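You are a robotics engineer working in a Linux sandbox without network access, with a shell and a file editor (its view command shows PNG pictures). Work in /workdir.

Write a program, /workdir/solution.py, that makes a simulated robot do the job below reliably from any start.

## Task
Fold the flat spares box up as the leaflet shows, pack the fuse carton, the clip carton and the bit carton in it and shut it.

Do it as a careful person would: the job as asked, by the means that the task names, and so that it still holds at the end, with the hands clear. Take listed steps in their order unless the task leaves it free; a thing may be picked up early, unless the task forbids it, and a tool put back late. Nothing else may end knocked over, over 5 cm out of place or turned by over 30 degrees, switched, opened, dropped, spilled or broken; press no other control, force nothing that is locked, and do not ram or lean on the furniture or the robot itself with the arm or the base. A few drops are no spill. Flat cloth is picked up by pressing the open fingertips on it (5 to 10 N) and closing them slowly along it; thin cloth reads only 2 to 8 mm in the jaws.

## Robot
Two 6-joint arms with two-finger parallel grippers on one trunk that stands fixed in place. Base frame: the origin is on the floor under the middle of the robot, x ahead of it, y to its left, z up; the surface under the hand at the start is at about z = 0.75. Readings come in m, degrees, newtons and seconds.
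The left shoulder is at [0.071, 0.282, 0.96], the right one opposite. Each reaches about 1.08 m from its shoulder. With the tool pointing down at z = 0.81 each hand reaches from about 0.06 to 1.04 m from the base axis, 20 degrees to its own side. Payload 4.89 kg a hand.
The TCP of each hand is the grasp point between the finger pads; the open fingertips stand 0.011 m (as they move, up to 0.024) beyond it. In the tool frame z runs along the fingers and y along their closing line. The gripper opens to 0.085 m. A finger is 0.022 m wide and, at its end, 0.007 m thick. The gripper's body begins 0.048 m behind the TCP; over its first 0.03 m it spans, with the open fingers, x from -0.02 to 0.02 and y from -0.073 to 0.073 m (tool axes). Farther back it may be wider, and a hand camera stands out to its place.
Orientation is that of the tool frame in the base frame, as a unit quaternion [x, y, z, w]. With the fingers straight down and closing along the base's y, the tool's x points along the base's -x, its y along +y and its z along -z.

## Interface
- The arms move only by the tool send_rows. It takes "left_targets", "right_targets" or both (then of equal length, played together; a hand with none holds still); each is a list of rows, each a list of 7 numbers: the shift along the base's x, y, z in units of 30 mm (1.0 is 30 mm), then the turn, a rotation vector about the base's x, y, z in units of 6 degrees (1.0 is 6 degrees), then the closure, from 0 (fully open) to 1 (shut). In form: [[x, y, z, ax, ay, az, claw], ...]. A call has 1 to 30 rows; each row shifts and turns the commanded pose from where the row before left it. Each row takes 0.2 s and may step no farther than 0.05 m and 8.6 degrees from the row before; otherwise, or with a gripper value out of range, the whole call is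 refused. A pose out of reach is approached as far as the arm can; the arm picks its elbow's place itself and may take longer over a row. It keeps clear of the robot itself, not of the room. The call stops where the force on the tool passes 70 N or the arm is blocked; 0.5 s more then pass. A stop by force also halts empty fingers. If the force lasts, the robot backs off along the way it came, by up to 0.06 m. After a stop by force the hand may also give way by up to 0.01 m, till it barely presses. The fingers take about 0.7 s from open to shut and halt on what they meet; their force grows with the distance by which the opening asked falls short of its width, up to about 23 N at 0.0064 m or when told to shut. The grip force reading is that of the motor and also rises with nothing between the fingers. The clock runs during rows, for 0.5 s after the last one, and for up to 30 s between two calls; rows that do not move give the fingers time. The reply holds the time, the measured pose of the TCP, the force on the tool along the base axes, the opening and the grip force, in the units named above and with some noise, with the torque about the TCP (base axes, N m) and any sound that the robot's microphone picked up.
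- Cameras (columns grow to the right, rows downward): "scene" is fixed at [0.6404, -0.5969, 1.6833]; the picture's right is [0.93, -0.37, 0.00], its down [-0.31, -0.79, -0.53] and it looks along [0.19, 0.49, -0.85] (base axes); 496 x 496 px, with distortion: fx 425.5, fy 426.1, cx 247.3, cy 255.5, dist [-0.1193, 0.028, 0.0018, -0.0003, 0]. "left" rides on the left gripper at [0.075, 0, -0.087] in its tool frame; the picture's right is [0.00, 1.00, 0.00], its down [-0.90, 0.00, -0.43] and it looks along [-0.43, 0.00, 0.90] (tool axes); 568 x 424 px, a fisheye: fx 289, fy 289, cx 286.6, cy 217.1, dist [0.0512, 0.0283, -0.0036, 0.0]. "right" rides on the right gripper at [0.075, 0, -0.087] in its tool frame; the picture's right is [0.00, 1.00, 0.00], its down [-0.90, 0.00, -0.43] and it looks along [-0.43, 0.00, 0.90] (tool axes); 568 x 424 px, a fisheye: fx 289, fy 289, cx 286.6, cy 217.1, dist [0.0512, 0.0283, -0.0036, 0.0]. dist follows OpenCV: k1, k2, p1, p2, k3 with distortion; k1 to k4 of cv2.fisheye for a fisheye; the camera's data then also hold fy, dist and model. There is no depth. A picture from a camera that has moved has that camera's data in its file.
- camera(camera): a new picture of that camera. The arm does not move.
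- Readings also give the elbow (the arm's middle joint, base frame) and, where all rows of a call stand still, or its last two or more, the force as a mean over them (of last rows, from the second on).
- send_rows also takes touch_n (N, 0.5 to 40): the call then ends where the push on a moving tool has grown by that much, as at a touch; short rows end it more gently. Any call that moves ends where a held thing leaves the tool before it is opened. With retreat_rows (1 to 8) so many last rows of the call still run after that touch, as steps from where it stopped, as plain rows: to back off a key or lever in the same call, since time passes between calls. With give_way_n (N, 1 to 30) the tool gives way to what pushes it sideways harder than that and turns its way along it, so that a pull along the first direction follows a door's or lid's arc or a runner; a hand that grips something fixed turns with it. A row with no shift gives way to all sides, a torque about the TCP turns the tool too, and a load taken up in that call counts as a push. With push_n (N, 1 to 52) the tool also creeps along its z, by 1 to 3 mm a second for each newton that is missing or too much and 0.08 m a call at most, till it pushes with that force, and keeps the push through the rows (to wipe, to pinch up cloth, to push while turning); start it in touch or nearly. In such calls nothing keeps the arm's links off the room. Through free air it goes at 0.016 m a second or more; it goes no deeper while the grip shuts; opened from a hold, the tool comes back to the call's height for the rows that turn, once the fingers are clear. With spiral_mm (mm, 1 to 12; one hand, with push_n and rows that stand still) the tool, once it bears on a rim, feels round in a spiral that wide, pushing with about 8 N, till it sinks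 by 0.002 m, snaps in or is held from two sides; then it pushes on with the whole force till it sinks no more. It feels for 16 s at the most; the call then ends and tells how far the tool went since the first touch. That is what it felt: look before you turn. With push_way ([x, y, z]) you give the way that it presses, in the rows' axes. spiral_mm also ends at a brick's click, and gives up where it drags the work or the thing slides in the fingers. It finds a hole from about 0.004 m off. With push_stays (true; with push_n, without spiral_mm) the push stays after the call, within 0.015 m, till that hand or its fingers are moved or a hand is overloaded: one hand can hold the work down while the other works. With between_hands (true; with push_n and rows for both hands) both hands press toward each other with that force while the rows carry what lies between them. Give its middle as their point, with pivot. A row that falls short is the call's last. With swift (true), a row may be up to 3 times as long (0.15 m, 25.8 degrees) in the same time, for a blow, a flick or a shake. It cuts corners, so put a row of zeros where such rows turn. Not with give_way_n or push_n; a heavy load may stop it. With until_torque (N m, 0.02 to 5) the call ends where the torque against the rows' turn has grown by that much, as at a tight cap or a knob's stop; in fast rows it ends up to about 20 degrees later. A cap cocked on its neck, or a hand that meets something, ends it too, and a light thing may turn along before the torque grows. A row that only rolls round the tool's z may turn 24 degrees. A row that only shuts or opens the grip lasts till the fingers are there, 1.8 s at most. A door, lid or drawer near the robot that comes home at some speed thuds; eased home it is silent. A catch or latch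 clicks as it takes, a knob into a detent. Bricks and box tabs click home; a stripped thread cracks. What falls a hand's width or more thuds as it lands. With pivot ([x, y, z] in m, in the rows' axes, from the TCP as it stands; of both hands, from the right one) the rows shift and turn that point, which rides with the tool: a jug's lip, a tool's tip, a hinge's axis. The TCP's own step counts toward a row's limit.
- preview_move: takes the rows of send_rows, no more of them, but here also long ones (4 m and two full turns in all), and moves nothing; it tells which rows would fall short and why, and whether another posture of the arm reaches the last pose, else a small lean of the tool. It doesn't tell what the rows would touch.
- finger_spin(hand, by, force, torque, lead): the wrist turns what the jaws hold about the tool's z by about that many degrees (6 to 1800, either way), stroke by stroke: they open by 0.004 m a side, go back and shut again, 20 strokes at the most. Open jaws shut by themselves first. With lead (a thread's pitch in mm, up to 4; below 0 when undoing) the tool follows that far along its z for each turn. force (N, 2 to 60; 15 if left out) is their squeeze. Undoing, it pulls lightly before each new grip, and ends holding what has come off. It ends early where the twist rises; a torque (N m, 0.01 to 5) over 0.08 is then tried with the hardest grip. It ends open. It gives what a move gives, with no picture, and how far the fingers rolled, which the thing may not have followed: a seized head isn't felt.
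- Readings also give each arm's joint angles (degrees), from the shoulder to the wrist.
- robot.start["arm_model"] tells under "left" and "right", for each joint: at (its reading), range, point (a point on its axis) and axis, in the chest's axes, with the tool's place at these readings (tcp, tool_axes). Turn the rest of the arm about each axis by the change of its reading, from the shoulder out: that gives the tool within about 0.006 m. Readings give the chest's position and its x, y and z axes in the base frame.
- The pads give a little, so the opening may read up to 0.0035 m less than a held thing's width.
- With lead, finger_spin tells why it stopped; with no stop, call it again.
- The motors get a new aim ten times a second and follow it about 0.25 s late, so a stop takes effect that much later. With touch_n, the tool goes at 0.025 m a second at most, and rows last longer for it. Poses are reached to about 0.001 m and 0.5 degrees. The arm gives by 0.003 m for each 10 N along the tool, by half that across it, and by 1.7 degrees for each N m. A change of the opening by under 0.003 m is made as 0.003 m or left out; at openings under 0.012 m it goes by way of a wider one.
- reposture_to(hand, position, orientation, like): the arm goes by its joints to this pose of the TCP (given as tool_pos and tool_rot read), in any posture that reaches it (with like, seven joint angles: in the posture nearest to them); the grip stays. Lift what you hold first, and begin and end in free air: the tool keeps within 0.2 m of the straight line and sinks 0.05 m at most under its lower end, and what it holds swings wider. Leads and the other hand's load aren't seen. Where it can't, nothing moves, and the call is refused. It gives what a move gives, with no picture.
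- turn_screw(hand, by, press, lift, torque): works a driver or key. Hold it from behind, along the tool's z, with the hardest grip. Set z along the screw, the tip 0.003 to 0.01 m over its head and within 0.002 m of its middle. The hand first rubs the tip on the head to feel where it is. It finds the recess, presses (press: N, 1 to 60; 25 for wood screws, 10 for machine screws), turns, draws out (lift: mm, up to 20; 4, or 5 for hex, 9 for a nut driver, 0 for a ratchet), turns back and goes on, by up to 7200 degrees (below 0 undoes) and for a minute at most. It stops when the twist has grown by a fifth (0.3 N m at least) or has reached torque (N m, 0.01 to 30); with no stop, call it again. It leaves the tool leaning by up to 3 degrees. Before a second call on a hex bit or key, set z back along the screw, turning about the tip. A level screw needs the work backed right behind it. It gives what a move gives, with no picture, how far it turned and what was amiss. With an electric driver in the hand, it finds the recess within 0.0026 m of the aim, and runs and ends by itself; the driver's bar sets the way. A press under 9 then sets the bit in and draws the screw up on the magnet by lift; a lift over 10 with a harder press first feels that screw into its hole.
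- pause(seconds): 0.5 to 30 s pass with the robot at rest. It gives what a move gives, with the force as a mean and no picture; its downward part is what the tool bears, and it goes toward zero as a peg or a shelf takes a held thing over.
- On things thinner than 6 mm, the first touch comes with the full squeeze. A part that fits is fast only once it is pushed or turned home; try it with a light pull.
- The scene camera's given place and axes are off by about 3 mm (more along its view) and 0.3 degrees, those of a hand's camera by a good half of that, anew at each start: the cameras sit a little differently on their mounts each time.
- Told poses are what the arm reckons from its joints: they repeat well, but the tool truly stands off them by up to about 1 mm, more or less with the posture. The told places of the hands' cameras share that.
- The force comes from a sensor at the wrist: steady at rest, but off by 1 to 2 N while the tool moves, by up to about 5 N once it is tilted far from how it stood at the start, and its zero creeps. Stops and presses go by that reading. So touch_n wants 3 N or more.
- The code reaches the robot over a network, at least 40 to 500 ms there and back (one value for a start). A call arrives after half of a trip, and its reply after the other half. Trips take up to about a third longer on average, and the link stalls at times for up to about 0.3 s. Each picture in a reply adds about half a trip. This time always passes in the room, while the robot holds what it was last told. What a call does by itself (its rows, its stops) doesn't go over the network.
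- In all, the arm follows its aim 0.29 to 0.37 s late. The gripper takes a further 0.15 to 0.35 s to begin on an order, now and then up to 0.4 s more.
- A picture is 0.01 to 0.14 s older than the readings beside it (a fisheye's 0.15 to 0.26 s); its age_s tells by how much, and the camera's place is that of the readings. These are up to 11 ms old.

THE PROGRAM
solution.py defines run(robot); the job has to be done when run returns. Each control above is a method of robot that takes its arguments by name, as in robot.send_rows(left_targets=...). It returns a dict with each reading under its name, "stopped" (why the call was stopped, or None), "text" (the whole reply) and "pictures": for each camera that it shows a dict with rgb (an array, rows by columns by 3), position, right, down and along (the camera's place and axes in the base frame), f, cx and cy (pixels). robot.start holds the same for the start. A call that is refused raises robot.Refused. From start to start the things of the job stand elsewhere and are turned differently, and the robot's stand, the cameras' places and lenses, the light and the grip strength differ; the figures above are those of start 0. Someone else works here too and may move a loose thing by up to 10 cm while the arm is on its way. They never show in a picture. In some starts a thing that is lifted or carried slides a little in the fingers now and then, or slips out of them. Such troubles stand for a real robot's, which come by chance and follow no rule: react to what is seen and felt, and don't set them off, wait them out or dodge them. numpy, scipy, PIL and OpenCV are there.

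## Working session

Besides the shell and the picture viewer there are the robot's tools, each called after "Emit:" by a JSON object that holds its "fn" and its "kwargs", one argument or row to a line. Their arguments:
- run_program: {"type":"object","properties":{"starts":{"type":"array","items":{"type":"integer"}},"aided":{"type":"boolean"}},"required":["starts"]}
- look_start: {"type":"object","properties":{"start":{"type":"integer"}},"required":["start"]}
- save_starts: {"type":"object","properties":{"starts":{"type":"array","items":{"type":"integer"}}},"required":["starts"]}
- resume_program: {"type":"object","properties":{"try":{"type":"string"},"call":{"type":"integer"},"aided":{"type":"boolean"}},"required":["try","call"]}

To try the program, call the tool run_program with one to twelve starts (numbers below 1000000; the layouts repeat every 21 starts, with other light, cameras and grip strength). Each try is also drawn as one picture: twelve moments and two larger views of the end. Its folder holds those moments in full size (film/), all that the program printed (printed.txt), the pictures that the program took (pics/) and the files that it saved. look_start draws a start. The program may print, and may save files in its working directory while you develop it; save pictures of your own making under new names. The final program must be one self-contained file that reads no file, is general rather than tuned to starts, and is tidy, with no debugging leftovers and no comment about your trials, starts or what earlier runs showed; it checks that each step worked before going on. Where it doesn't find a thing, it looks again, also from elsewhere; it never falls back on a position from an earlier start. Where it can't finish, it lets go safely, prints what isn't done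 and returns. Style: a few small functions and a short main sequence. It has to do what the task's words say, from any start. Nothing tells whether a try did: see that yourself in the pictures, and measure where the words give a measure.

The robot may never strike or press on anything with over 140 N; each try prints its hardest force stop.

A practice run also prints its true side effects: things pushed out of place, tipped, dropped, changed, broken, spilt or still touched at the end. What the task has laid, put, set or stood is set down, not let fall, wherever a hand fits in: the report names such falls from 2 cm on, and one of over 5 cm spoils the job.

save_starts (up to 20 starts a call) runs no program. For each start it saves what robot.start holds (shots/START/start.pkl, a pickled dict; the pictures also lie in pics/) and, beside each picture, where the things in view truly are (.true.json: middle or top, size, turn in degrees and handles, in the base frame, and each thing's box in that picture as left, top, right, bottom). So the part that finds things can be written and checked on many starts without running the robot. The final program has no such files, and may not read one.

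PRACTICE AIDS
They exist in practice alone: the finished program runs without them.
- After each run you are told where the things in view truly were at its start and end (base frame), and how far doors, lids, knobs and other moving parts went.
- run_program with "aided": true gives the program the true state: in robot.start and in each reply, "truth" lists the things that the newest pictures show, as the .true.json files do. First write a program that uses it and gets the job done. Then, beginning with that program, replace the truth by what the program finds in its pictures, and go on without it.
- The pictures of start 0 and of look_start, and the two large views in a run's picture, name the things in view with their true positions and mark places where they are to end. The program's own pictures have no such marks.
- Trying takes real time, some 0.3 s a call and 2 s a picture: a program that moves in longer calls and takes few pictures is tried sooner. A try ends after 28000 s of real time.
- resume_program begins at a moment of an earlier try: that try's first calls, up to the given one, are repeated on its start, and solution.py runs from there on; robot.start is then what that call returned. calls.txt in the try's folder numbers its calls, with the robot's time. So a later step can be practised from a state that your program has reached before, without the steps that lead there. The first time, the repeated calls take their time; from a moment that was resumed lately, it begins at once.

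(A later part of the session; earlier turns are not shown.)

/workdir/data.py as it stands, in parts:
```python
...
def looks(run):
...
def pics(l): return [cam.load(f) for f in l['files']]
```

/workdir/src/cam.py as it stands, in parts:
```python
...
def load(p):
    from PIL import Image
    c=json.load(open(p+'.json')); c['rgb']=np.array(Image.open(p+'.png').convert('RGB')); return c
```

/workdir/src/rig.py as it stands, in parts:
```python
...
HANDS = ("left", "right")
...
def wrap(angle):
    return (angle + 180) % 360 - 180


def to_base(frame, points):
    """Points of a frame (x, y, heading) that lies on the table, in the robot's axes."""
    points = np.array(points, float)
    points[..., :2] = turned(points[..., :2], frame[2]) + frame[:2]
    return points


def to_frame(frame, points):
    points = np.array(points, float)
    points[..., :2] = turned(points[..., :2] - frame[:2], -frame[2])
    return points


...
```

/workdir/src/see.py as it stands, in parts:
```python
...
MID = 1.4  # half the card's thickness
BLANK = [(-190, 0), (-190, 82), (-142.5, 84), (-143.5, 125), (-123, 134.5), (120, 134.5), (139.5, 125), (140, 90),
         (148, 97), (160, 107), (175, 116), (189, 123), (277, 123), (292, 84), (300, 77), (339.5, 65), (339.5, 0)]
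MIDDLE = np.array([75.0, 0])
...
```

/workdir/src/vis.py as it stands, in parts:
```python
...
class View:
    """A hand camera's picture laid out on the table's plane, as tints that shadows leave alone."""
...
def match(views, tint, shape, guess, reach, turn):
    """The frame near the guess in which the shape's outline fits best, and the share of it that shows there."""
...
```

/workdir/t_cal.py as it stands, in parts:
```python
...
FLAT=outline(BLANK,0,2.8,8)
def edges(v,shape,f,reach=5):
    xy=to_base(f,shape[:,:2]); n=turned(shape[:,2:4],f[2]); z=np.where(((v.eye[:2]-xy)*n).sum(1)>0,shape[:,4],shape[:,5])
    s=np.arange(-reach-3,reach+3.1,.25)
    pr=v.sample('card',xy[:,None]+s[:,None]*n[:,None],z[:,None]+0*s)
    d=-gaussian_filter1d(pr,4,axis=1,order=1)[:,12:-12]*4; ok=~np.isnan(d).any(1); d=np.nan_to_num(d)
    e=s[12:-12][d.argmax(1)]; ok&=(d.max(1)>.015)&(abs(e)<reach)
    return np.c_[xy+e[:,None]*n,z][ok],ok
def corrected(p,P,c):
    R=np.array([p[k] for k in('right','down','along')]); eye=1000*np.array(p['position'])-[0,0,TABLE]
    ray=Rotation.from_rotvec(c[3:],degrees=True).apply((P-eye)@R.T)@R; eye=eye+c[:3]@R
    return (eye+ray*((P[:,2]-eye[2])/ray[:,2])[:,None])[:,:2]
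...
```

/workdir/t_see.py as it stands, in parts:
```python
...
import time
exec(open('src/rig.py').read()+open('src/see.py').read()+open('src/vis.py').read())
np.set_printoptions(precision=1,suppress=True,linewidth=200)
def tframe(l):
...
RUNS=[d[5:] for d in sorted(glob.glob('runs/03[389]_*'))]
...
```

```bash
cd /workdir && python3 - <<'E'
s=open('src/see.py').read()
s=s.replace('''BLANK = [(-190, 0), (-190, 82), (-142.5, 84), (-143.5, 125), (-123, 134.5), (120, 134.5), (139.5, 125), (140, 90),
         (148, 97), (160, 107), (175, 116), (189, 123), (277, 123), (292, 84), (300, 77), (339.5, 65), (339.5, 0)]''','''BLANK = [(-190, 0), (-190, 31), (-192.3, 33), (-192.3, 64), (-190, 66), (-190, 81.5), (-143.5, 84.5), (-144, 124), (-123, 134),
         (-84, 134.3), (-83, 135.7), (83, 135.5), (84, 134), (120, 133.8), (139.5, 124.5), (140, 90), (151, 100.5), (164, 110.3),
         (178, 118.6), (189, 123.3), (277, 123.5), (292, 84), (300, 77.7), (339.5, 65.8), (339.5, 0)]''')
open('src/see.py','w').write(s)
E
cat > t_cal2.py <<'E'
from t_cal import *
np.set_printoptions(precision=1)
for r in ['033_start11','033_start15','033_start6','033_start0']:
    L=[l for l in looks(r) if l['tag'] in('survey','blank','rev')]
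    for j in (0,1):
        for l in L:
            ps=[cam.load(f) for f in l["files"] if f.endswith(HANDS[j])]
            if not ps: continue
            p=ps[0]; t=tframe(l); v=View(p); f,q=match([v],'card',FLAT,t,15,1); P,ok=edges(v,FLAT,f)
            res=lambda c:((to_frame(t,corrected(p,P,c))-FLAT[ok,:2])*FLAT[ok,2:4]).sum(1)
            c=least_squares(lambda c:np.r_[res(c),c/[10,10,10,2,2,2]],np.zeros(6),loss='cauchy').x
            print(r[4:],'LR'[j],l['tag'][:4],'eye',v.eye,'right',np.array(p['right'][:2]),'err',to_base(f,MIDDLE)-to_base(t,MIDDLE),'%.2f'%wrap(f[2]-t[2]),'c',c[:3],np.round(c[3:],2).tolist(),'%.2f'%np.median(abs(res(c))),'age',p['age_s'])
E
python3 t_cal2.py 2>&1 | grep -v Warn
```

```text
start11 L surv eye [718.8 251.2 520.9] right [ 1. -0.] err [-2.5  1. ] -0.07 c [-6.3 -2.1 -1.7] [-0.37, 0.87, 0.15] 0.29 age 0.224
start11 L blan eye [719.3 164.5 341.1] right [1. 0.] err [-4.1  2.1] -0.02 c [ 5.4 -4.9  2.3] [-1.04, -0.21, -0.01] 0.44 age 0.212
start11 L rev eye [720.2  14.6 340.9] right [-1. -0.] err [3.  4.3] 0.15 c [ 3.9  4.1 -0.1] [1.18, -0.3, -0.16] 0.58 age 0.233
start11 R surv eye [ 720.6 -299.3  521.8] right [-1. -0.] err [ 0.5 -0.7] 0.17 c [-1.8 -2.1  2.4] [-0.04, 0.34, 0.04] 0.40 age 0.213
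start11 R blan eye [ 722.9 -325.5  341.4] right [-1. -0.] err [ 4.  -1.5] -0.07 c [2.4 7.6 0.2] [0.99, 0.12, -0.03] 0.41 age 0.234
start11 R rev eye [ 721.8 -176.2  342.1] right [1. 0.] err [-0.1 -1.7] 0.03 c [0.9 3.1 2.4] [0.88, -0.05, -0.04] 0.59 age 0.215
start15 L surv eye [718.1 251.8 520.7] right [1. 0.] err [-6.4 -0.1] -0.02 c [ -1.6 -12.6   2.4] [-1.11, 0.61, 0.6] 0.49 age 0.16
start15 L blan eye [725.  164.5 341.6] right [1. 0.] err [-3.5  0.2] -0.35 c [4.1 1.4 0.5] [0.22, -0.12, -0.26] 0.47 age 0.159
start15 L blan eye [725.3 162.1 340. ] right [1. 0.] err [-2.5  0.5] -0.07 c [9.3 1.7 2. ] [0.25, -0.88, -0.17] 0.42 age 0.188
start15 L rev eye [725.2  12.  340. ] right [-1. -0.] err [-1.4  4.2] 0.00 c [ 0.3  2.4 -0.7] [0.89, -0.28, -0.28] 0.58 age 0.155
start15 R surv eye [ 721.9 -300.4  521.1] right [-1. -0.] err [-2.2 -0.4] 0.99 c [ 5.7 -1.5  7.4] [-0.13, -0.74, 0.73] 0.73 age 0.211
start15 R blan eye [ 728.4 -325.7  341.3] right [-1.  0.] err [-1. -2.] 0.03 c [7.  6.2 2.4] [0.71, -0.78, -0.05] 0.42 age 0.2
start15 R blan eye [ 729.4 -325.8  340.9] right [-1. -0.] err [-1.  -2.1] 0.17 c [7.2 3.9 3.7] [0.34, -0.78, 0.19] 0.35 age 0.205
start15 R rev eye [ 727.5 -175.   340.3] right [1. 0.] err [-2.2 -0.4] 0.32 c [1.5 4.  5.6] [1.04, -0.26, 0.26] 0.40 age 0.193
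start6 L surv eye [718.9 250.9 521.3] right [ 1. -0.] err [-7.2  5.2] -1.04 c [-1.  -3.   9.7] [-0.76, 0.34, -0.69] 0.74 age 0.159
start6 L blan eye [674.9 164.1 341.3] right [ 1. -0.] err [-2.2  4.8] -0.62 c [ 7.  -0.5  5.3] [-0.64, -0.71, -0.67] 0.70 age 0.167
start6 L blan eye [674.6 163.4 340.4] right [ 1. -0.] err [-2.1  5.4] -0.62 c [ 5.5 -2.   3.9] [-1.01, -0.45, -0.58] 0.69 age 0.177
start6 L rev eye [674.4  13.2 340.3] right [-1.  0.] err [-1.5  0.7] -0.47 c [0.2 7.4 2.3] [1.29, 0.04, -0.69] 0.69 age 0.159
start6 R surv eye [ 719.1 -299.9  521.2] right [-1.  0.] err [0.3 5.2] 0.42 c [9.5 5.8 3.4] [0.91, -0.71, -0.01] 0.64 age 0.185
start6 R blan eye [ 676.5 -325.6  341.7] right [-1.  0.] err [1.9 1. ] 0.12 c [ 0.1 -8.   4.3] [-1.03, 0.4, 0.06] 0.54 age 0.17
start6 R blan eye [ 675.2 -328.4  340.4] right [-1.  0.] err [2.2 1. ] 0.02 c [ 1.  -0.8  2.1] [0.03, 0.2, 0.08] 0.43 age 0.193
start6 R rev eye [ 675.6 -178.   340.6] right [1. 0.] err [-3.3 -1.5] 0.25 c [-3.6 -0.3  0.8] [0.29, 0.61, 0.46] 0.62 age 0.186
start0 L surv eye [718.6 249.2 520.8] right [ 1. -0.] err [-1.9 -3.6] 0.10 c [ -2.7   3.6 -10.5] [0.57, 0.44, 0.08] 0.31 age 0.19
start0 L blan eye [569.8 163.1 340.9] right [1. 0.] err [-0.5 -2.1] -0.40 c [ 9.2  2.1 -4.3] [0.55, -0.85, -0.27] 0.58 age 0.192
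start0 L rev eye [569.6  12.5 340.8] right [-1. -0.] err [ 3.5 -0.7] -0.35 c [-4.6  4.7 -3.7] [0.31, 0.57, 0.02] 0.36 age 0.194
start0 R surv eye [ 719.5 -299.3  521.4] right [-1.  0.] err [ 1.4 -2.9] -0.35 c [  6.3 -11.3  -5.3] [-1.47, -0.24, -0.67] 0.41 age 0.223
start0 R blan eye [ 569.9 -324.9  342.1] right [-1. -0.] err [ 2.  -2.5] -0.00 c [4.3 5.7 0.7] [0.59, -0.31, -0.12] 0.42 age 0.225
start0 R rev eye [ 569.1 -174.9  342. ] right [1. 0.] err [-2.6  0.1] 0.10 c [-4.9  2.6  0.4] [0.34, 0.92, 0.42] 0.44 age 0.232
```

```bash
cd /workdir && cat > t_cal3.py <<'E'
from t_cal import *
np.set_printoptions(precision=1)
rows=[]
def tip(p):
    im=cv2.GaussianBlur(p['rgb'].astype(np.float32),(0,0),.7); w=im[...,0]-im[...,2]   # card is warm, fingers are not
    def cross(prof):  # first fall through half
        h=(np.median(prof[:4])+np.median(prof[-4:]))/2; i=np.argmax(prof<h); return i-1+(prof[i-1]-h)/(prof[i-1]-prof[i])
    top=225+cross(np.median(w[225:256,280:294],1)); r=int(top)+5
    l=262+cross(w[r:r+3,262:284].mean(0)); rr=312-cross(w[r:r+3,312:290:-1].mean(0))
    return (l+rr)/2,top,rr-l
seen=set()
for r in RUNS:
    s=r.split('t')[-1]
    L=[l for l in looks(r) if l['tag']=='blank']
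    if s in seen or not L: continue
    seen.add(s); l=L[-1]
    for j,p in enumerate(pics(l)):
        t=tframe(l); v=View(p); f,q=match([v],'card',FLAT,t,15,1); e=f[:2]-t[:2]
        rt=np.array(p['right'][:2]); fw=np.array(p['along'][:2]); fw/=np.linalg.norm(fw)
        u=tip(p); rows.append([int(s),j,*u,e@rt,e@fw,wrap(f[2]-t[2]),p['cx'],p['cy'],p['f']])
rows=np.array(rows); print(rows)
for k,n in ((5,'right'),(6,'fwd')):
    X=np.c_[rows[:,2]-rows[:,8],rows[:,3]-rows[:,9],np.ones(len(rows))]; b=np.linalg.lstsq(X,rows[:,k],rcond=None)[0]; print(n,b.round(2).tolist(),rows[:,k].std(),(rows[:,k]-X@b).std(),X.std(0))
E
python3 t_cal3.py 2>&1 | grep -v Warn
```

```text
[[  0.    0.  285.8 240.5  25.6  -0.5   1.6  -0.4 286.6 217.1 289. ]
 [  0.    1.  285.1 242.   26.2  -2.   -2.5  -0.  286.6 217.1 289. ]
 [ 11.    0.  283.  244.9  26.2  -4.1  -2.2  -0.  286.6 217.1 289. ]
 [ 11.    1.  284.7 243.3  26.2  -4.   -1.4  -0.1 286.6 217.1 289. ]
 [ 14.    0.  285.2 244.2  26.6  -0.7  -1.3  -0.3 286.6 217.1 289. ]
 [ 14.    1.  283.6 245.4  26.2  -0.4  -1.3   0.1 286.6 217.1 289. ]
 [ 15.    0.  286.  247.5  26.   -2.5  -0.6  -0.1 286.6 217.1 289. ]
 [ 15.    1.  283.6 244.3  26.8   1.   -2.3   0.2 286.6 217.1 289. ]
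 [  3.    0.  283.  242.5  26.1  -3.8  -0.9  -0.3 286.6 217.1 289. ]
 [  3.    1.  288.  242.3  26.8   2.8  -1.6  -0.1 286.6 217.1 289. ]
 [  5.    0.  284.6 242.6  26.4  -6.3  -2.7  -0.6 286.6 217.1 289. ]
 [  5.    1.  284.9 239.7  26.3  -3.7  -0.4  -0.1 286.6 217.1 289. ]
 [  6.    0.  286.6 239.1  26.4  -2.1  -6.2  -0.6 286.6 217.1 289. ]
 [  6.    1.  282.8 248.6  26.6  -2.2   1.    0.  286.6 217.1 289. ]
 [ 19.    0.  285.6 245.5  26.7  -1.1  -1.1  -0.4 286.6 217.1 289. ]
 [ 19.    1.  288.6 241.9  27.7   4.   -3.8   0.2 286.6 217.1 289. ]
 [  9.    0.  283.5 245.   26.6  -4.8  -1.   -0.7 286.6 217.1 289. ]
 [  9.    1.  286.7 241.6  27.3   2.   -2.   -0.1 286.6 217.1 289. ]
 [  4.    0.  286.7 242.4  26.1  -1.5  -0.3  -0.1 286.6 217.1 289. ]
 [  4.    1.  280.1 237.3  26.9  -5.6  -2.2   0.2 286.6 217.1 289. ]
 [  8.    0.  288.7 242.7  25.8  -0.9  -0.2  -0.6 286.6 217.1 289. ]
 [  8.    1.  286.5 238.5  26.8  -0.   -4.4   0.2 286.6 217.1 289. ]]
right [0.86, 0.06, -2.09] 2.598679964277854 1.9430426384842774 [2.  2.7 0. ]
fwd [-0.09, 0.27, -8.81] 1.675112880463758 1.4777430558265972 [2.  2.7 0. ]
```

```bash
cd /workdir
python3 - <<'E'
import json,glob,numpy as np
for s in range(20):
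    T={}
    for f in glob.glob(f'shots/{s}/pics/*.true.json'):
        for t in json.load(open(f))['things']: T[t['name']]=t
    o=f'{s:2d} '
    for n in('fuse carton','clip carton','bit carton'):
        if n in T:
            c=np.array(T[n]['centre'][:2])*1000; o+=f"({c[0]:.0f},{c[1]:.0f},{T[n]['yaw']:.0f}|r{np.hypot(*(c-[60,420])):.0f}) "
    if s in (0,15): o+='\n   '+' '.join(f"{n}{np.round(np.array(t['centre'][:2])*1000).astype(int).tolist()}" for n,t in T.items() if 'centre' in t and 'box' not in n[:16].replace('toolbox','') and 'carton' not in n)
    print(o)
E
grep -E "^ *(1[0-9]|[2-9][0-9]) " runs/039_start8/long.txt | sed -n '8,75p' | cut -c1-190
```

```text
 0 (633,207,-74|r611) (710,235,-70|r676) (787,264,-66|r744) 
   spares board[710, 235] steel parts dish[680, 540]
 1 (689,229,-100|r657) (771,221,-96|r738) (852,213,-92|r819) 
 2 (627,305,-98|r579) (709,298,-94|r660) (790,292,-90|r741) 
 3 (639,306,-113|r590) (716,279,-109|r671) (794,252,-105|r753) 
 4 (833,216,77|r799) (752,228,81|r718) (671,241,85|r637) 
 5 (757,316,172|r705) (752,234,176|r717) (747,152,-180|r737) 
 6 (780,204,-4|r752) (780,286,0|r732) (779,368,4|r721) 
 7 (743,175,-83|r726) (823,191,-79|r797) (904,206,-75|r871) 
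 8 (582,278,-110|r541) (661,255,-106|r623) (740,232,-102|r706) 
 9 (856,242,60|r816) (783,278,64|r737) (709,314,68|r658) 
10 (647,212,-123|r623) (719,172,-119|r704) (791,133,-115|r785) 
11 (783,231,-66|r747) (856,270,-62|r810) (928,308,-58|r875) 
12 (679,201,-111|r657) (758,177,-107|r739) (836,153,-103|r821) 
13 (837,339,94|r781) (756,328,98|r702) (675,317,102|r624) 
14 (607,162,-103|r605) (688,149,-99|r684) (769,136,-95|r764) 
15 (878,335,101|r822) (799,314,105|r747) (719,292,109|r671) 
   spares board[799, 314]
16 (792,296,62|r742) (717,329,66|r663) (642,362,70|r585) 
17 (640,218,-62|r614) (709,262,-58|r668) (778,305,-54|r727) 
18 (696,302,-77|r647) (775,326,-73|r721) (853,351,-69|r796) 
19 (682,278,-123|r638) (754,239,-119|r717) (826,200,-115|r797) 
 18         l[465.6 -21.6  13.2]g0 f[-0.3  4.  10.4] r[ 554.6 -104.     5.8]g0 f[-2.2 -3.2 20.6] box(528,-80,0,h2,t0) L=158 lf=-69 lb=-69
 19         l[463.3  25.8 110. ]g0 f[ 0.7  2.1 -1.9] r[ 554.6 -103.9    5.8]g0 f[-2.3 -3.4 20.4] box(528,-80,0,h2,t0) L=92 lf=-37 lb=-37
 20         l[577.5  90.2 229.7]g0 f[-0.5  0.1 -0.3] r[ 577.5 -249.2  229.9]g0 f[-0.5  0.1 -0.7] box(528,-80,0,h2,t0) L=92 lf=-37 lb=-37
 22 side    box(528,-80,0,h2,t0) L=92 lf=-37 lb=-37
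 23         l[536.8 -54.1  12.1]g0 f[-0.2  0.8 -1.1] r[ 577.5 -249.   229.8]g0 f[-0.1  0.5 -1.2] box(528,-80,0,h2,t0) L=92 lf=-37 lb=-37
 24         l[537.2 -54.3   6.4]g0 f[-5.1  3.2 18.6] r[ 577.1 -249.   230.1]g0 f[-0.2  0.7 -1.3] box(528,-80,0,h2,t0) L=92 lf=-37 lb=-37
 25         l[537.7 -54.7   6.2]g0 f[-3.5  2.5 18.1] r[ 470.6 -209.2  -29.1]g0 f[-0.1 -0.7  0.2] box(529,-80,0,h2,t0) L=92 lf=-37 lb=-37
 26         l[538.6 -53.7   6.5]g0 f[-0.9  4.4 19.4] r[ 469.1 -144.8   16.9]g0 f[ -5.4 -11.8  22.4] box(529,-79,1,h2,t1) L=92 R=147 lf=-37 rf=-27 lb=-37 rb=-27
 27         l[539.  -53.4   6.2]g0 f[-0.5  4.9 19.2] r[ 469.6 -141.5   12.6]g0 f[-0.9 -2.8  9.9] box(530,-79,0,h1,t0) L=92 R=158 lf=-37 rf=-68 lb=-37 rb=-68
 28         l[539.1 -53.6   6.2]g0 f[ 0.   4.2 19.1] r[ 468.9 -188.7  110.2]g0 f[-1.2 -1.  -0.5] box(530,-79,0,h1,t0) L=92 R=92 lf=-37 rf=-36 lb=-37 rb=-36
 29         l[539.1 -53.9   6.2]g0 f[-0.5  3.3 19.8] r[ 635.  -201.9   20. ]g0 f[-0.1  0.4 -0.4] box(530,-79,0,h2,t0) L=92 R=92 lf=-37 rf=-36 lb=-37 rb=-36
 30         l[539.1 -54.1   6.2]g0 f[-0.2  3.2 19.4] r[ 581.8 -138.1   20.5]g0 f[ 0.4  0.2 -0.7] box(530,-79,0,h2,t0) L=92 R=86 lf=-37 rf=-36 lb=-37 rb=159
 31         l[539.1 -54.3   6.2]g0 f[-0.1  2.8 19.3] r[ 581.9 -138.    20.6]g0 f[ 0.3  0.2 -0.7] box(530,-80,0,h2,t0) L=92 R=86 lf=-37 rf=-36 lb=-37 rb=158
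 32         l[539.1 -54.3   6.5]g0 f[ 0.   3.  19.2] r[ 648.5 -138.2  110.1]g0 f[-0.6  0.5 -0.5] box(530,-80,0,h2,t0) L=92 R=86 lf=-37 lb=-37 rb=91
 33         l[539.1 -54.3   6.6]g0 f[ 0.   0.9 18.2] r[ 431.5 -208.6   20.4]g0 f[ 0.1  1.  -0.6] box(530,-80,0,h2,t0) L=92 R=86 lf=-37 rf=-36 lb=-37 rb=91
 34         l[539.1 -54.3   6.6]g0 f[ 0.   1.3 18. ] r[ 474.4 -135.4   19.7]g0 f[-0.9  1.1 -0.2] box(530,-80,0,h2,t0) L=92 R=88 lf=-37 rf=148 lb=-37 rb=91
 35         l[539.1 -54.3   6.6]g0 f[ 0.   1.5 18.1] r[ 475.1 -135.5   20. ]g0 f[-0.8  1.2 -0.1] box(530,-80,0,h2,t0) L=92 R=88 lf=-37 rf=148 lb=-37 rb=91
 36         l[539.1 -54.3   6.6]g0 f[ 0.3  1.4 17.6] r[ 413.2 -146.   110.4]g0 f[-0.4  0.7 -1.9] box(530,-80,0,h2,t0) L=92 R=86 lf=-37 rf=85 lb=-37 rb=91
 37         l[539.1 -54.3   6.6]g0 f[-0.4  0.8 18.1] r[ 447.7 -141.    60. ]g0 f[-0.2  0.5 -0.6] box(530,-80,0,h2,t0) L=92 R=86 lf=-37 rf=85 lb=-37 rb=91
 38         l[539.1 -54.4   6.5]g0 f[ 0.   1.  17.7] r[ 448.  -140.1   47.6]g0 f[-0.8  2.3  5. ] box(530,-80,0,h2,t0) L=92 R=90 lf=-37 rf=85 lb=-37 rb=91
 39         l[539.1 -54.4   6.6]g0 f[ 0.5  1.2 17.5] r[ 448.  -141.   109.8]g0 f[-0.1  0.2 -1.3] box(530,-80,0,h2,t0) L=92 R=90 lf=-37 rf=84 lb=-37 rb=91
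 40         l[578.1  90.5 229.6]g0 f[ 0.   0.2 -0.6] r[ 577.7 -249.8  229.8]g0 f[ 0.1 -0.5 -0.9] box(529,-79,0,h2,t0) L=92 R=90 lf=-37 rf=84 lb=-37 rb=91
 42 ears    box(529,-79,0,h2,t0) L=92 R=90 lf=-37 rf=84 lb=-37 rb=91
 43         l[578.   90.5 229.5]g0 f[0.1 0.5 0.1] r[ 555.1 -102.5   13.1]g0 f[0.4 0.1 0.3] box(529,-79,0,h2,t0) L=92 R=90 lf=-37 rf=84 lb=-37 rb=91
 44         l[577.6  90.5 229.8]g0 f[0.  0.4 0.1] r[ 555.2 -102.6    6.1]g0 f[-4.1 -0.4 20.9] box(529,-79,0,h2,t0) L=92 R=90 lf=-37 rf=84 lb=-37 rb=91
 45         l[626.4  50.   20.5]g0 f[ 0.1  0.4 -0.6] r[ 555.5 -102.6    6.1]g0 f[-3.4  0.  21. ] box(530,-79,0,h2,t0) L=92 R=90 lf=-37 rf=84 lb=-37 rb=91
 46         l[578.1 -17.1  20.3]g0 f[0.5 0.  0.1] r[ 555.7 -102.7    6. ]g0 f[-2.6 -0.7 20.1] box(530,-79,0,h2,t0) L=86 R=90 lf=-37 rf=84 lb=160 rb=91
 47         l[578.  -17.1  20.1]g0 f[ 0.9 -0.1 -0.2] r[ 555.8 -102.6    6. ]g0 f[-2.7 -0.3 20.4] box(530,-79,0,h2,t0) L=86 R=90 lf=-37 rf=84 lb=160 rb=91
 48         l[645.  -12.4 110.1]g0 f[-0.4 -0.4 -1. ] r[ 555.9 -102.6    6. ]g0 f[-1.   1.4 20.1] box(530,-79,0,h2,t0) L=85 R=90 lf=-37 rf=84 lb=92 rb=91
 49         l[423.6  43.2  20. ]g0 f[-0.1 -0.1  0.4] r[ 555.9 -102.6    6. ]g0 f[-1.1  2.1 20.2] box(530,-79,0,h2,t0) L=85 R=90 lf=-37 rf=84 lb=92 rb=91
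 50         l[471.4 -27.2  20.3]g0 f[-0.5 -0.4  0. ] r[ 556.1 -102.8    6. ]g0 f[-0.9  1.2 20.4] box(530,-79,0,h2,t0) L=88 R=90 lf=148 rf=84 lb=92 rb=91
 51         l[471.4 -27.2  20.3]g0 f[-0.2 -0.7  0.1] r[ 556.2 -102.8    6. ]g0 f[-0.7  1.4 20. ] box(530,-80,0,h2,t0) L=87 R=90 lf=148 rf=84 lb=92 rb=91
 52         l[409.2 -21.  110. ]g0 f[-0.2  0.2 -0.4] r[ 556.2 -102.8    6. ]g0 f[-0.2  0.6 19.5] box(530,-80,0,h2,t0) L=86 R=90 lf=84 rf=84 lb=92 rb=91
 53         l[444.1 -23.8  59.6]g0 f[0.8 0.3 0.4] r[ 556.2 -102.8    6. ]g0 f[-0.8  1.5 20. ] box(530,-80,0,h2,t0) L=86 R=90 lf=84 rf=84 lb=92 rb=91
 54         l[444.6 -24.7  47.7]g0 f[-0.1 -2.2  4.2] r[ 556.2 -102.8    6. ]g0 f[-0.2  1.3 19.7] box(530,-80,0,h2,t0) L=90 R=90 lf=84 rf=84 lb=92 rb=91
 55         l[443.7 -24.1 110.2]g0 f[ 0.1  0.2 -0.9] r[ 556.2 -102.8    6. ]g0 f[-0.1  1.2 19.1] box(531,-80,0,h2,t0) L=90 R=90 lf=83 rf=84 lb=92 rb=91
 55 ears2   box(2,-1,0,h0,t0) L=90 R=90 lf=83 rf=84 lb=92 rb=91
 56         l[-208.9   35.1  -57.5]g46 f[ 0.2  2.2 -0.9] r[ 26.4 -24.8   6. ]g0 f[-0.4  1.5 20.4] box(2,-1,0,h0,t0) L=90 R=90 lf=83 rf=84 lb=92 rb=91
 57         l[-86.2  34.9  69.4]g46 f[-1.8  2.   2.4] r[ 27.3 -24.9   6.1]g0 f[ 0.8  0.9 18.6] box(3,-1,0,h0,t0) L=88 R=88 lf=90 rf=90 lb=92 rb=91 F=90 T=20 I=13
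 58         l[-69.   34.6  32.7]g43 f[1.1 2.1 3.6] r[ 27.2 -24.9   6.1]g0 f[ 0.9  1.  18.3] box(3,-1,0,h0,t0) L=90 R=90 lf=90 rf=90 lb=92 rb=91 F=90 T=96 I=12
 59         l[-72.8  35.1  12. ]g30 f[ 3.4 -1.1  0.2] r[ 27.  -25.    6.1]g0 f[ 0.1  0.4 18.9] box(2,-1,0,h0,t0) L=90 R=90 lf=90 rf=90 lb=92 rb=91 F=90 T=98 I=57
 59 rolled  l[-72.8  35.1  10.7]g30 f[ 3.4 -1.1  0.2] box(2,-1,0,h0,t0) L=90 R=90 lf=90 rf=90 lb=92 rb=91 F=90 T=98 I=57
 60         l[-72.5  35.1  10.2]g28 f[1.9 0.  2.9] r[ 26.9 -25.    6.1]g0 f[ 0.1  0.8 18.8] box(2,-1,0,h0,t0) L=90 R=90 lf=90 rf=90 lb=92 rb=91 F=90 T=98 I=58
 61         l[-74.1  35.   10.2]g24 f[4.2 0.7 1.5] r[ 26.7 -25.1   6.1]g0 f[-0.2  0.4 18.7] box(2,-1,0,h0,t0) L=90 R=90 lf=90 rf=90 lb=92 rb=91 F=89 T=97 I=62
 62         l[-76.6  34.6  11. ]g21 f[ 4.6 -1.7 -0.9] r[ 26.4 -25.1   6. ]g0 f[-1.8  0.8 19.6] box(2,-1,0,h0,t0) L=90 R=90 lf=90 rf=90 lb=92 rb=91 F=89 T=85 I=79
 63         l[-79.9  34.7  12.4]g14 f[ 1.3 -0.1 -3.1] r[ 26.4 -25.    6. ]g0 f[-1.3  0.5 19.6] box(2,-1,0,h0,t0) L=90 R=90 lf=90 rf=90 lb=92 rb=91 F=89 T=71 I=102
 64         l[-81.7  35.1  12.8]g10 f[-1.7 -0.9 -0.9] r[ 26.4 -24.9   6. ]g0 f[-1.   1.1 18.5] box(2,-1,0,h0,t0) L=90 R=90 lf=90 rf=90 lb=92 rb=91 F=90 T=71 I=109
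 65         l[-81.8  35.1  13. ]g9 f[ 2.  -1.1 -7.1] r[ 26.4 -24.9   6.1]g0 f[-1.4  0.6 19.7] box(2,-1,0,h0,t0) L=90 R=90 lf=90 rf=90 lb=92 rb=91 F=90 T=71 I=109
 66         l[-82.1  35.3  14.1]g30 f[ 0.2 -0.2 -0.3] r[ 26.4 -24.9   6. ]g0 f[-1.1  0.6 19.4] box(2,-1,0,h0,t0) L=90 R=90 lf=90 rf=90 lb=92 rb=91 F=90 T=76 I=103
 67         l[-81.3  34.8  70.5]g0 f[ 0.3  0.4 -0.6] r[ 26.4 -24.9   6. ]g0 f[-1.1  0.6 19.4] box(2,-1,0,h0,t0) L=90 R=90 lf=90 rf=90 lb=92 rb=91 F=90 T=76 I=102
 68         l[-81.5  34.8  54.7]g0 f[ 0.4 -0.3  0.1] r[ 26.4 -24.9   6. ]g0 f[-1.   1.1 19.7] box(2,-1,0,h0,t0) L=90 R=90 lf=90 rf=90 lb=92 rb=91 F=90 T=77 I=102
 69         l[-80.7  34.7  51.9]g0 f[-0.7  2.4 13.6] r[ 26.5 -25.    6. ]g0 f[-0.4  0.3 18.9] box(2,-1,0,h0,t0) L=90 R=90 lf=90 rf=90 lb=92 rb=91 F=90 T=82 I=98
 70         l[-82.   35.  110.7]g0 f[ 0.2 -0.1 -1.1] r[ 26.5 -25.1   6. ]g0 f[-0.8 -0.4 19.2] box(2,-1,0,h0,t0) L=90 R=90 lf=90 rf=90 lb=92 rb=91 F=90 T=82 I=97
 71         l[ 56.6 168.4 229.4]g0 f[-0.4 -0.3 -0.5] r[  44.  -171.8  230.2]g0 f[ 0.2  1.2 -0.9] box(1,-1,0,h0,t0) L=90 R=90 lf=90 rf=90 lb=92 rb=91 T=82 I=97
 73 tray    box(530,-80,0,h2,t0) L=90 R=90 lf=90 rf=90 lb=92 rb=91 T=82 I=97
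 74         l[107.4 475.3 230.3]g0 f[-0.3  0.1 -0.7] r[  44.  -171.9  230.2]g0 f[-0.2  0.6 -0.5] box(1,-1,0,h0,t0) R=90 rf=90 lb=92 rb=91 F=90 T=82 I=97
 75         l[107.3 474.9 230.3]g0 f[ 0.7 -0.1 -0.3] r[50.5 87.  64. ]g24 f[-0.3  0.  -0.4] box(1,-1,0,h0,t0) L=90 R=90 lf=90 rf=90 lb=92 rb=91 F=90 T=82 I=97
 76         l[107.3 474.9 230.2]g0 f[ 0.7 -0.2 -0.5] r[50.5 86.6 22. ]g24 f[ 0.   0.1 -0.8] box(1,-1,0,h0,t0) L=90 R=90 lf=90 lb=92 rb=91 F=90 T=82 I=97
 77         l[107.4 474.9 230.2]g0 f[ 0.7 -0.2 -0.5] r[50.6 86.6 21.8]g3 f[ 0.1  0.2 -0.8] box(1,-0,1,h0,t0) L=90 R=90 lf=90 lb=92 rb=91 F=90 T=82 I=97
 78         l[107.4 474.9 230.2]g0 f[ 0.5 -0.  -0.5] r[ 139.1 -104.7   23.1]g3 f[ 0.   0.7 -0.8] box(134,-6,1,h-147,t0) L=90 R=90 lf=90 lb=92 rb=90 F=90 T=82 I=97
 79         l[107.4 474.9 230.1]g0 f[ 0.7 -0.2 -0.6] r[142.7 -91.9  23.5]g3 f[ 0.   0.4 -0.5] box(195,-7,1,h178,t0) L=90 R=90 lf=90 lb=92 rb=90 F=90 T=82 I=97
 80         l[107.4 474.9 230.2]g0 f[ 0.5 -0.3 -0.6] r[142.6 -91.8  24.7]g24 f[-0.5  0.5 -1.1] box(196,-8,1,h177,t0) L=90 R=90 lf=90 lb=92 rb=90 F=90 T=82 I=97
 81         l[107.4 474.8 230.1]g0 f[ 0.4 -0.8 -0.4] r[141.9 -92.  110.3]g0 f[-0.3  0.2 -1.3] box(196,-8,1,h177,t0) L=90 R=90 lf=90 rf=90 lb=92 rb=90 F=90 T=82 I=97
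 82         l[122.2 165.7 229.9]g0 f[ 0.1  0.2 -0.5] r[ 110.2 -174.9  229.3]g0 f[-0.1  0.5 -1. ] box(196,-8,1,h177,t0) L=90 R=90 lf=90 rf=90 lb=92 rb=90 T=82
 84 turned  box(725,-80,1,h179,t0) L=90 R=90 lf=90 rf=90 lb=92 rb=90 T=82
 85         l[122.1 165.6 230. ]g0 f[-0.  -0.3 -0.5] r[ -9.6 -12.7  11.9]g0 f[ 0.1  0.7 -0.3] box(196,-8,1,h177,t0) L=90 R=90 lb=92 rb=90 T=82 I=97
 86         l[121.7 165.6 230.2]g0 f[ 0.1 -0.2 -0.7] r[ -9.4 -12.6   5.7]g0 f[-5.4 -0.  22.5] box(196,-8,1,h177,t0) L=90 R=90 lb=92 rb=90 T=82 I=97
 87         l[-51.9 122.7 -28.8]g0 f[ 0.5  2.5 -1.1] r[ -9.3 -12.6   5.7]g0 f[-5.4  0.6 22.7] box(196,-8,1,h177,t0) L=90 R=90 lb=92 rb=90 I=97
```

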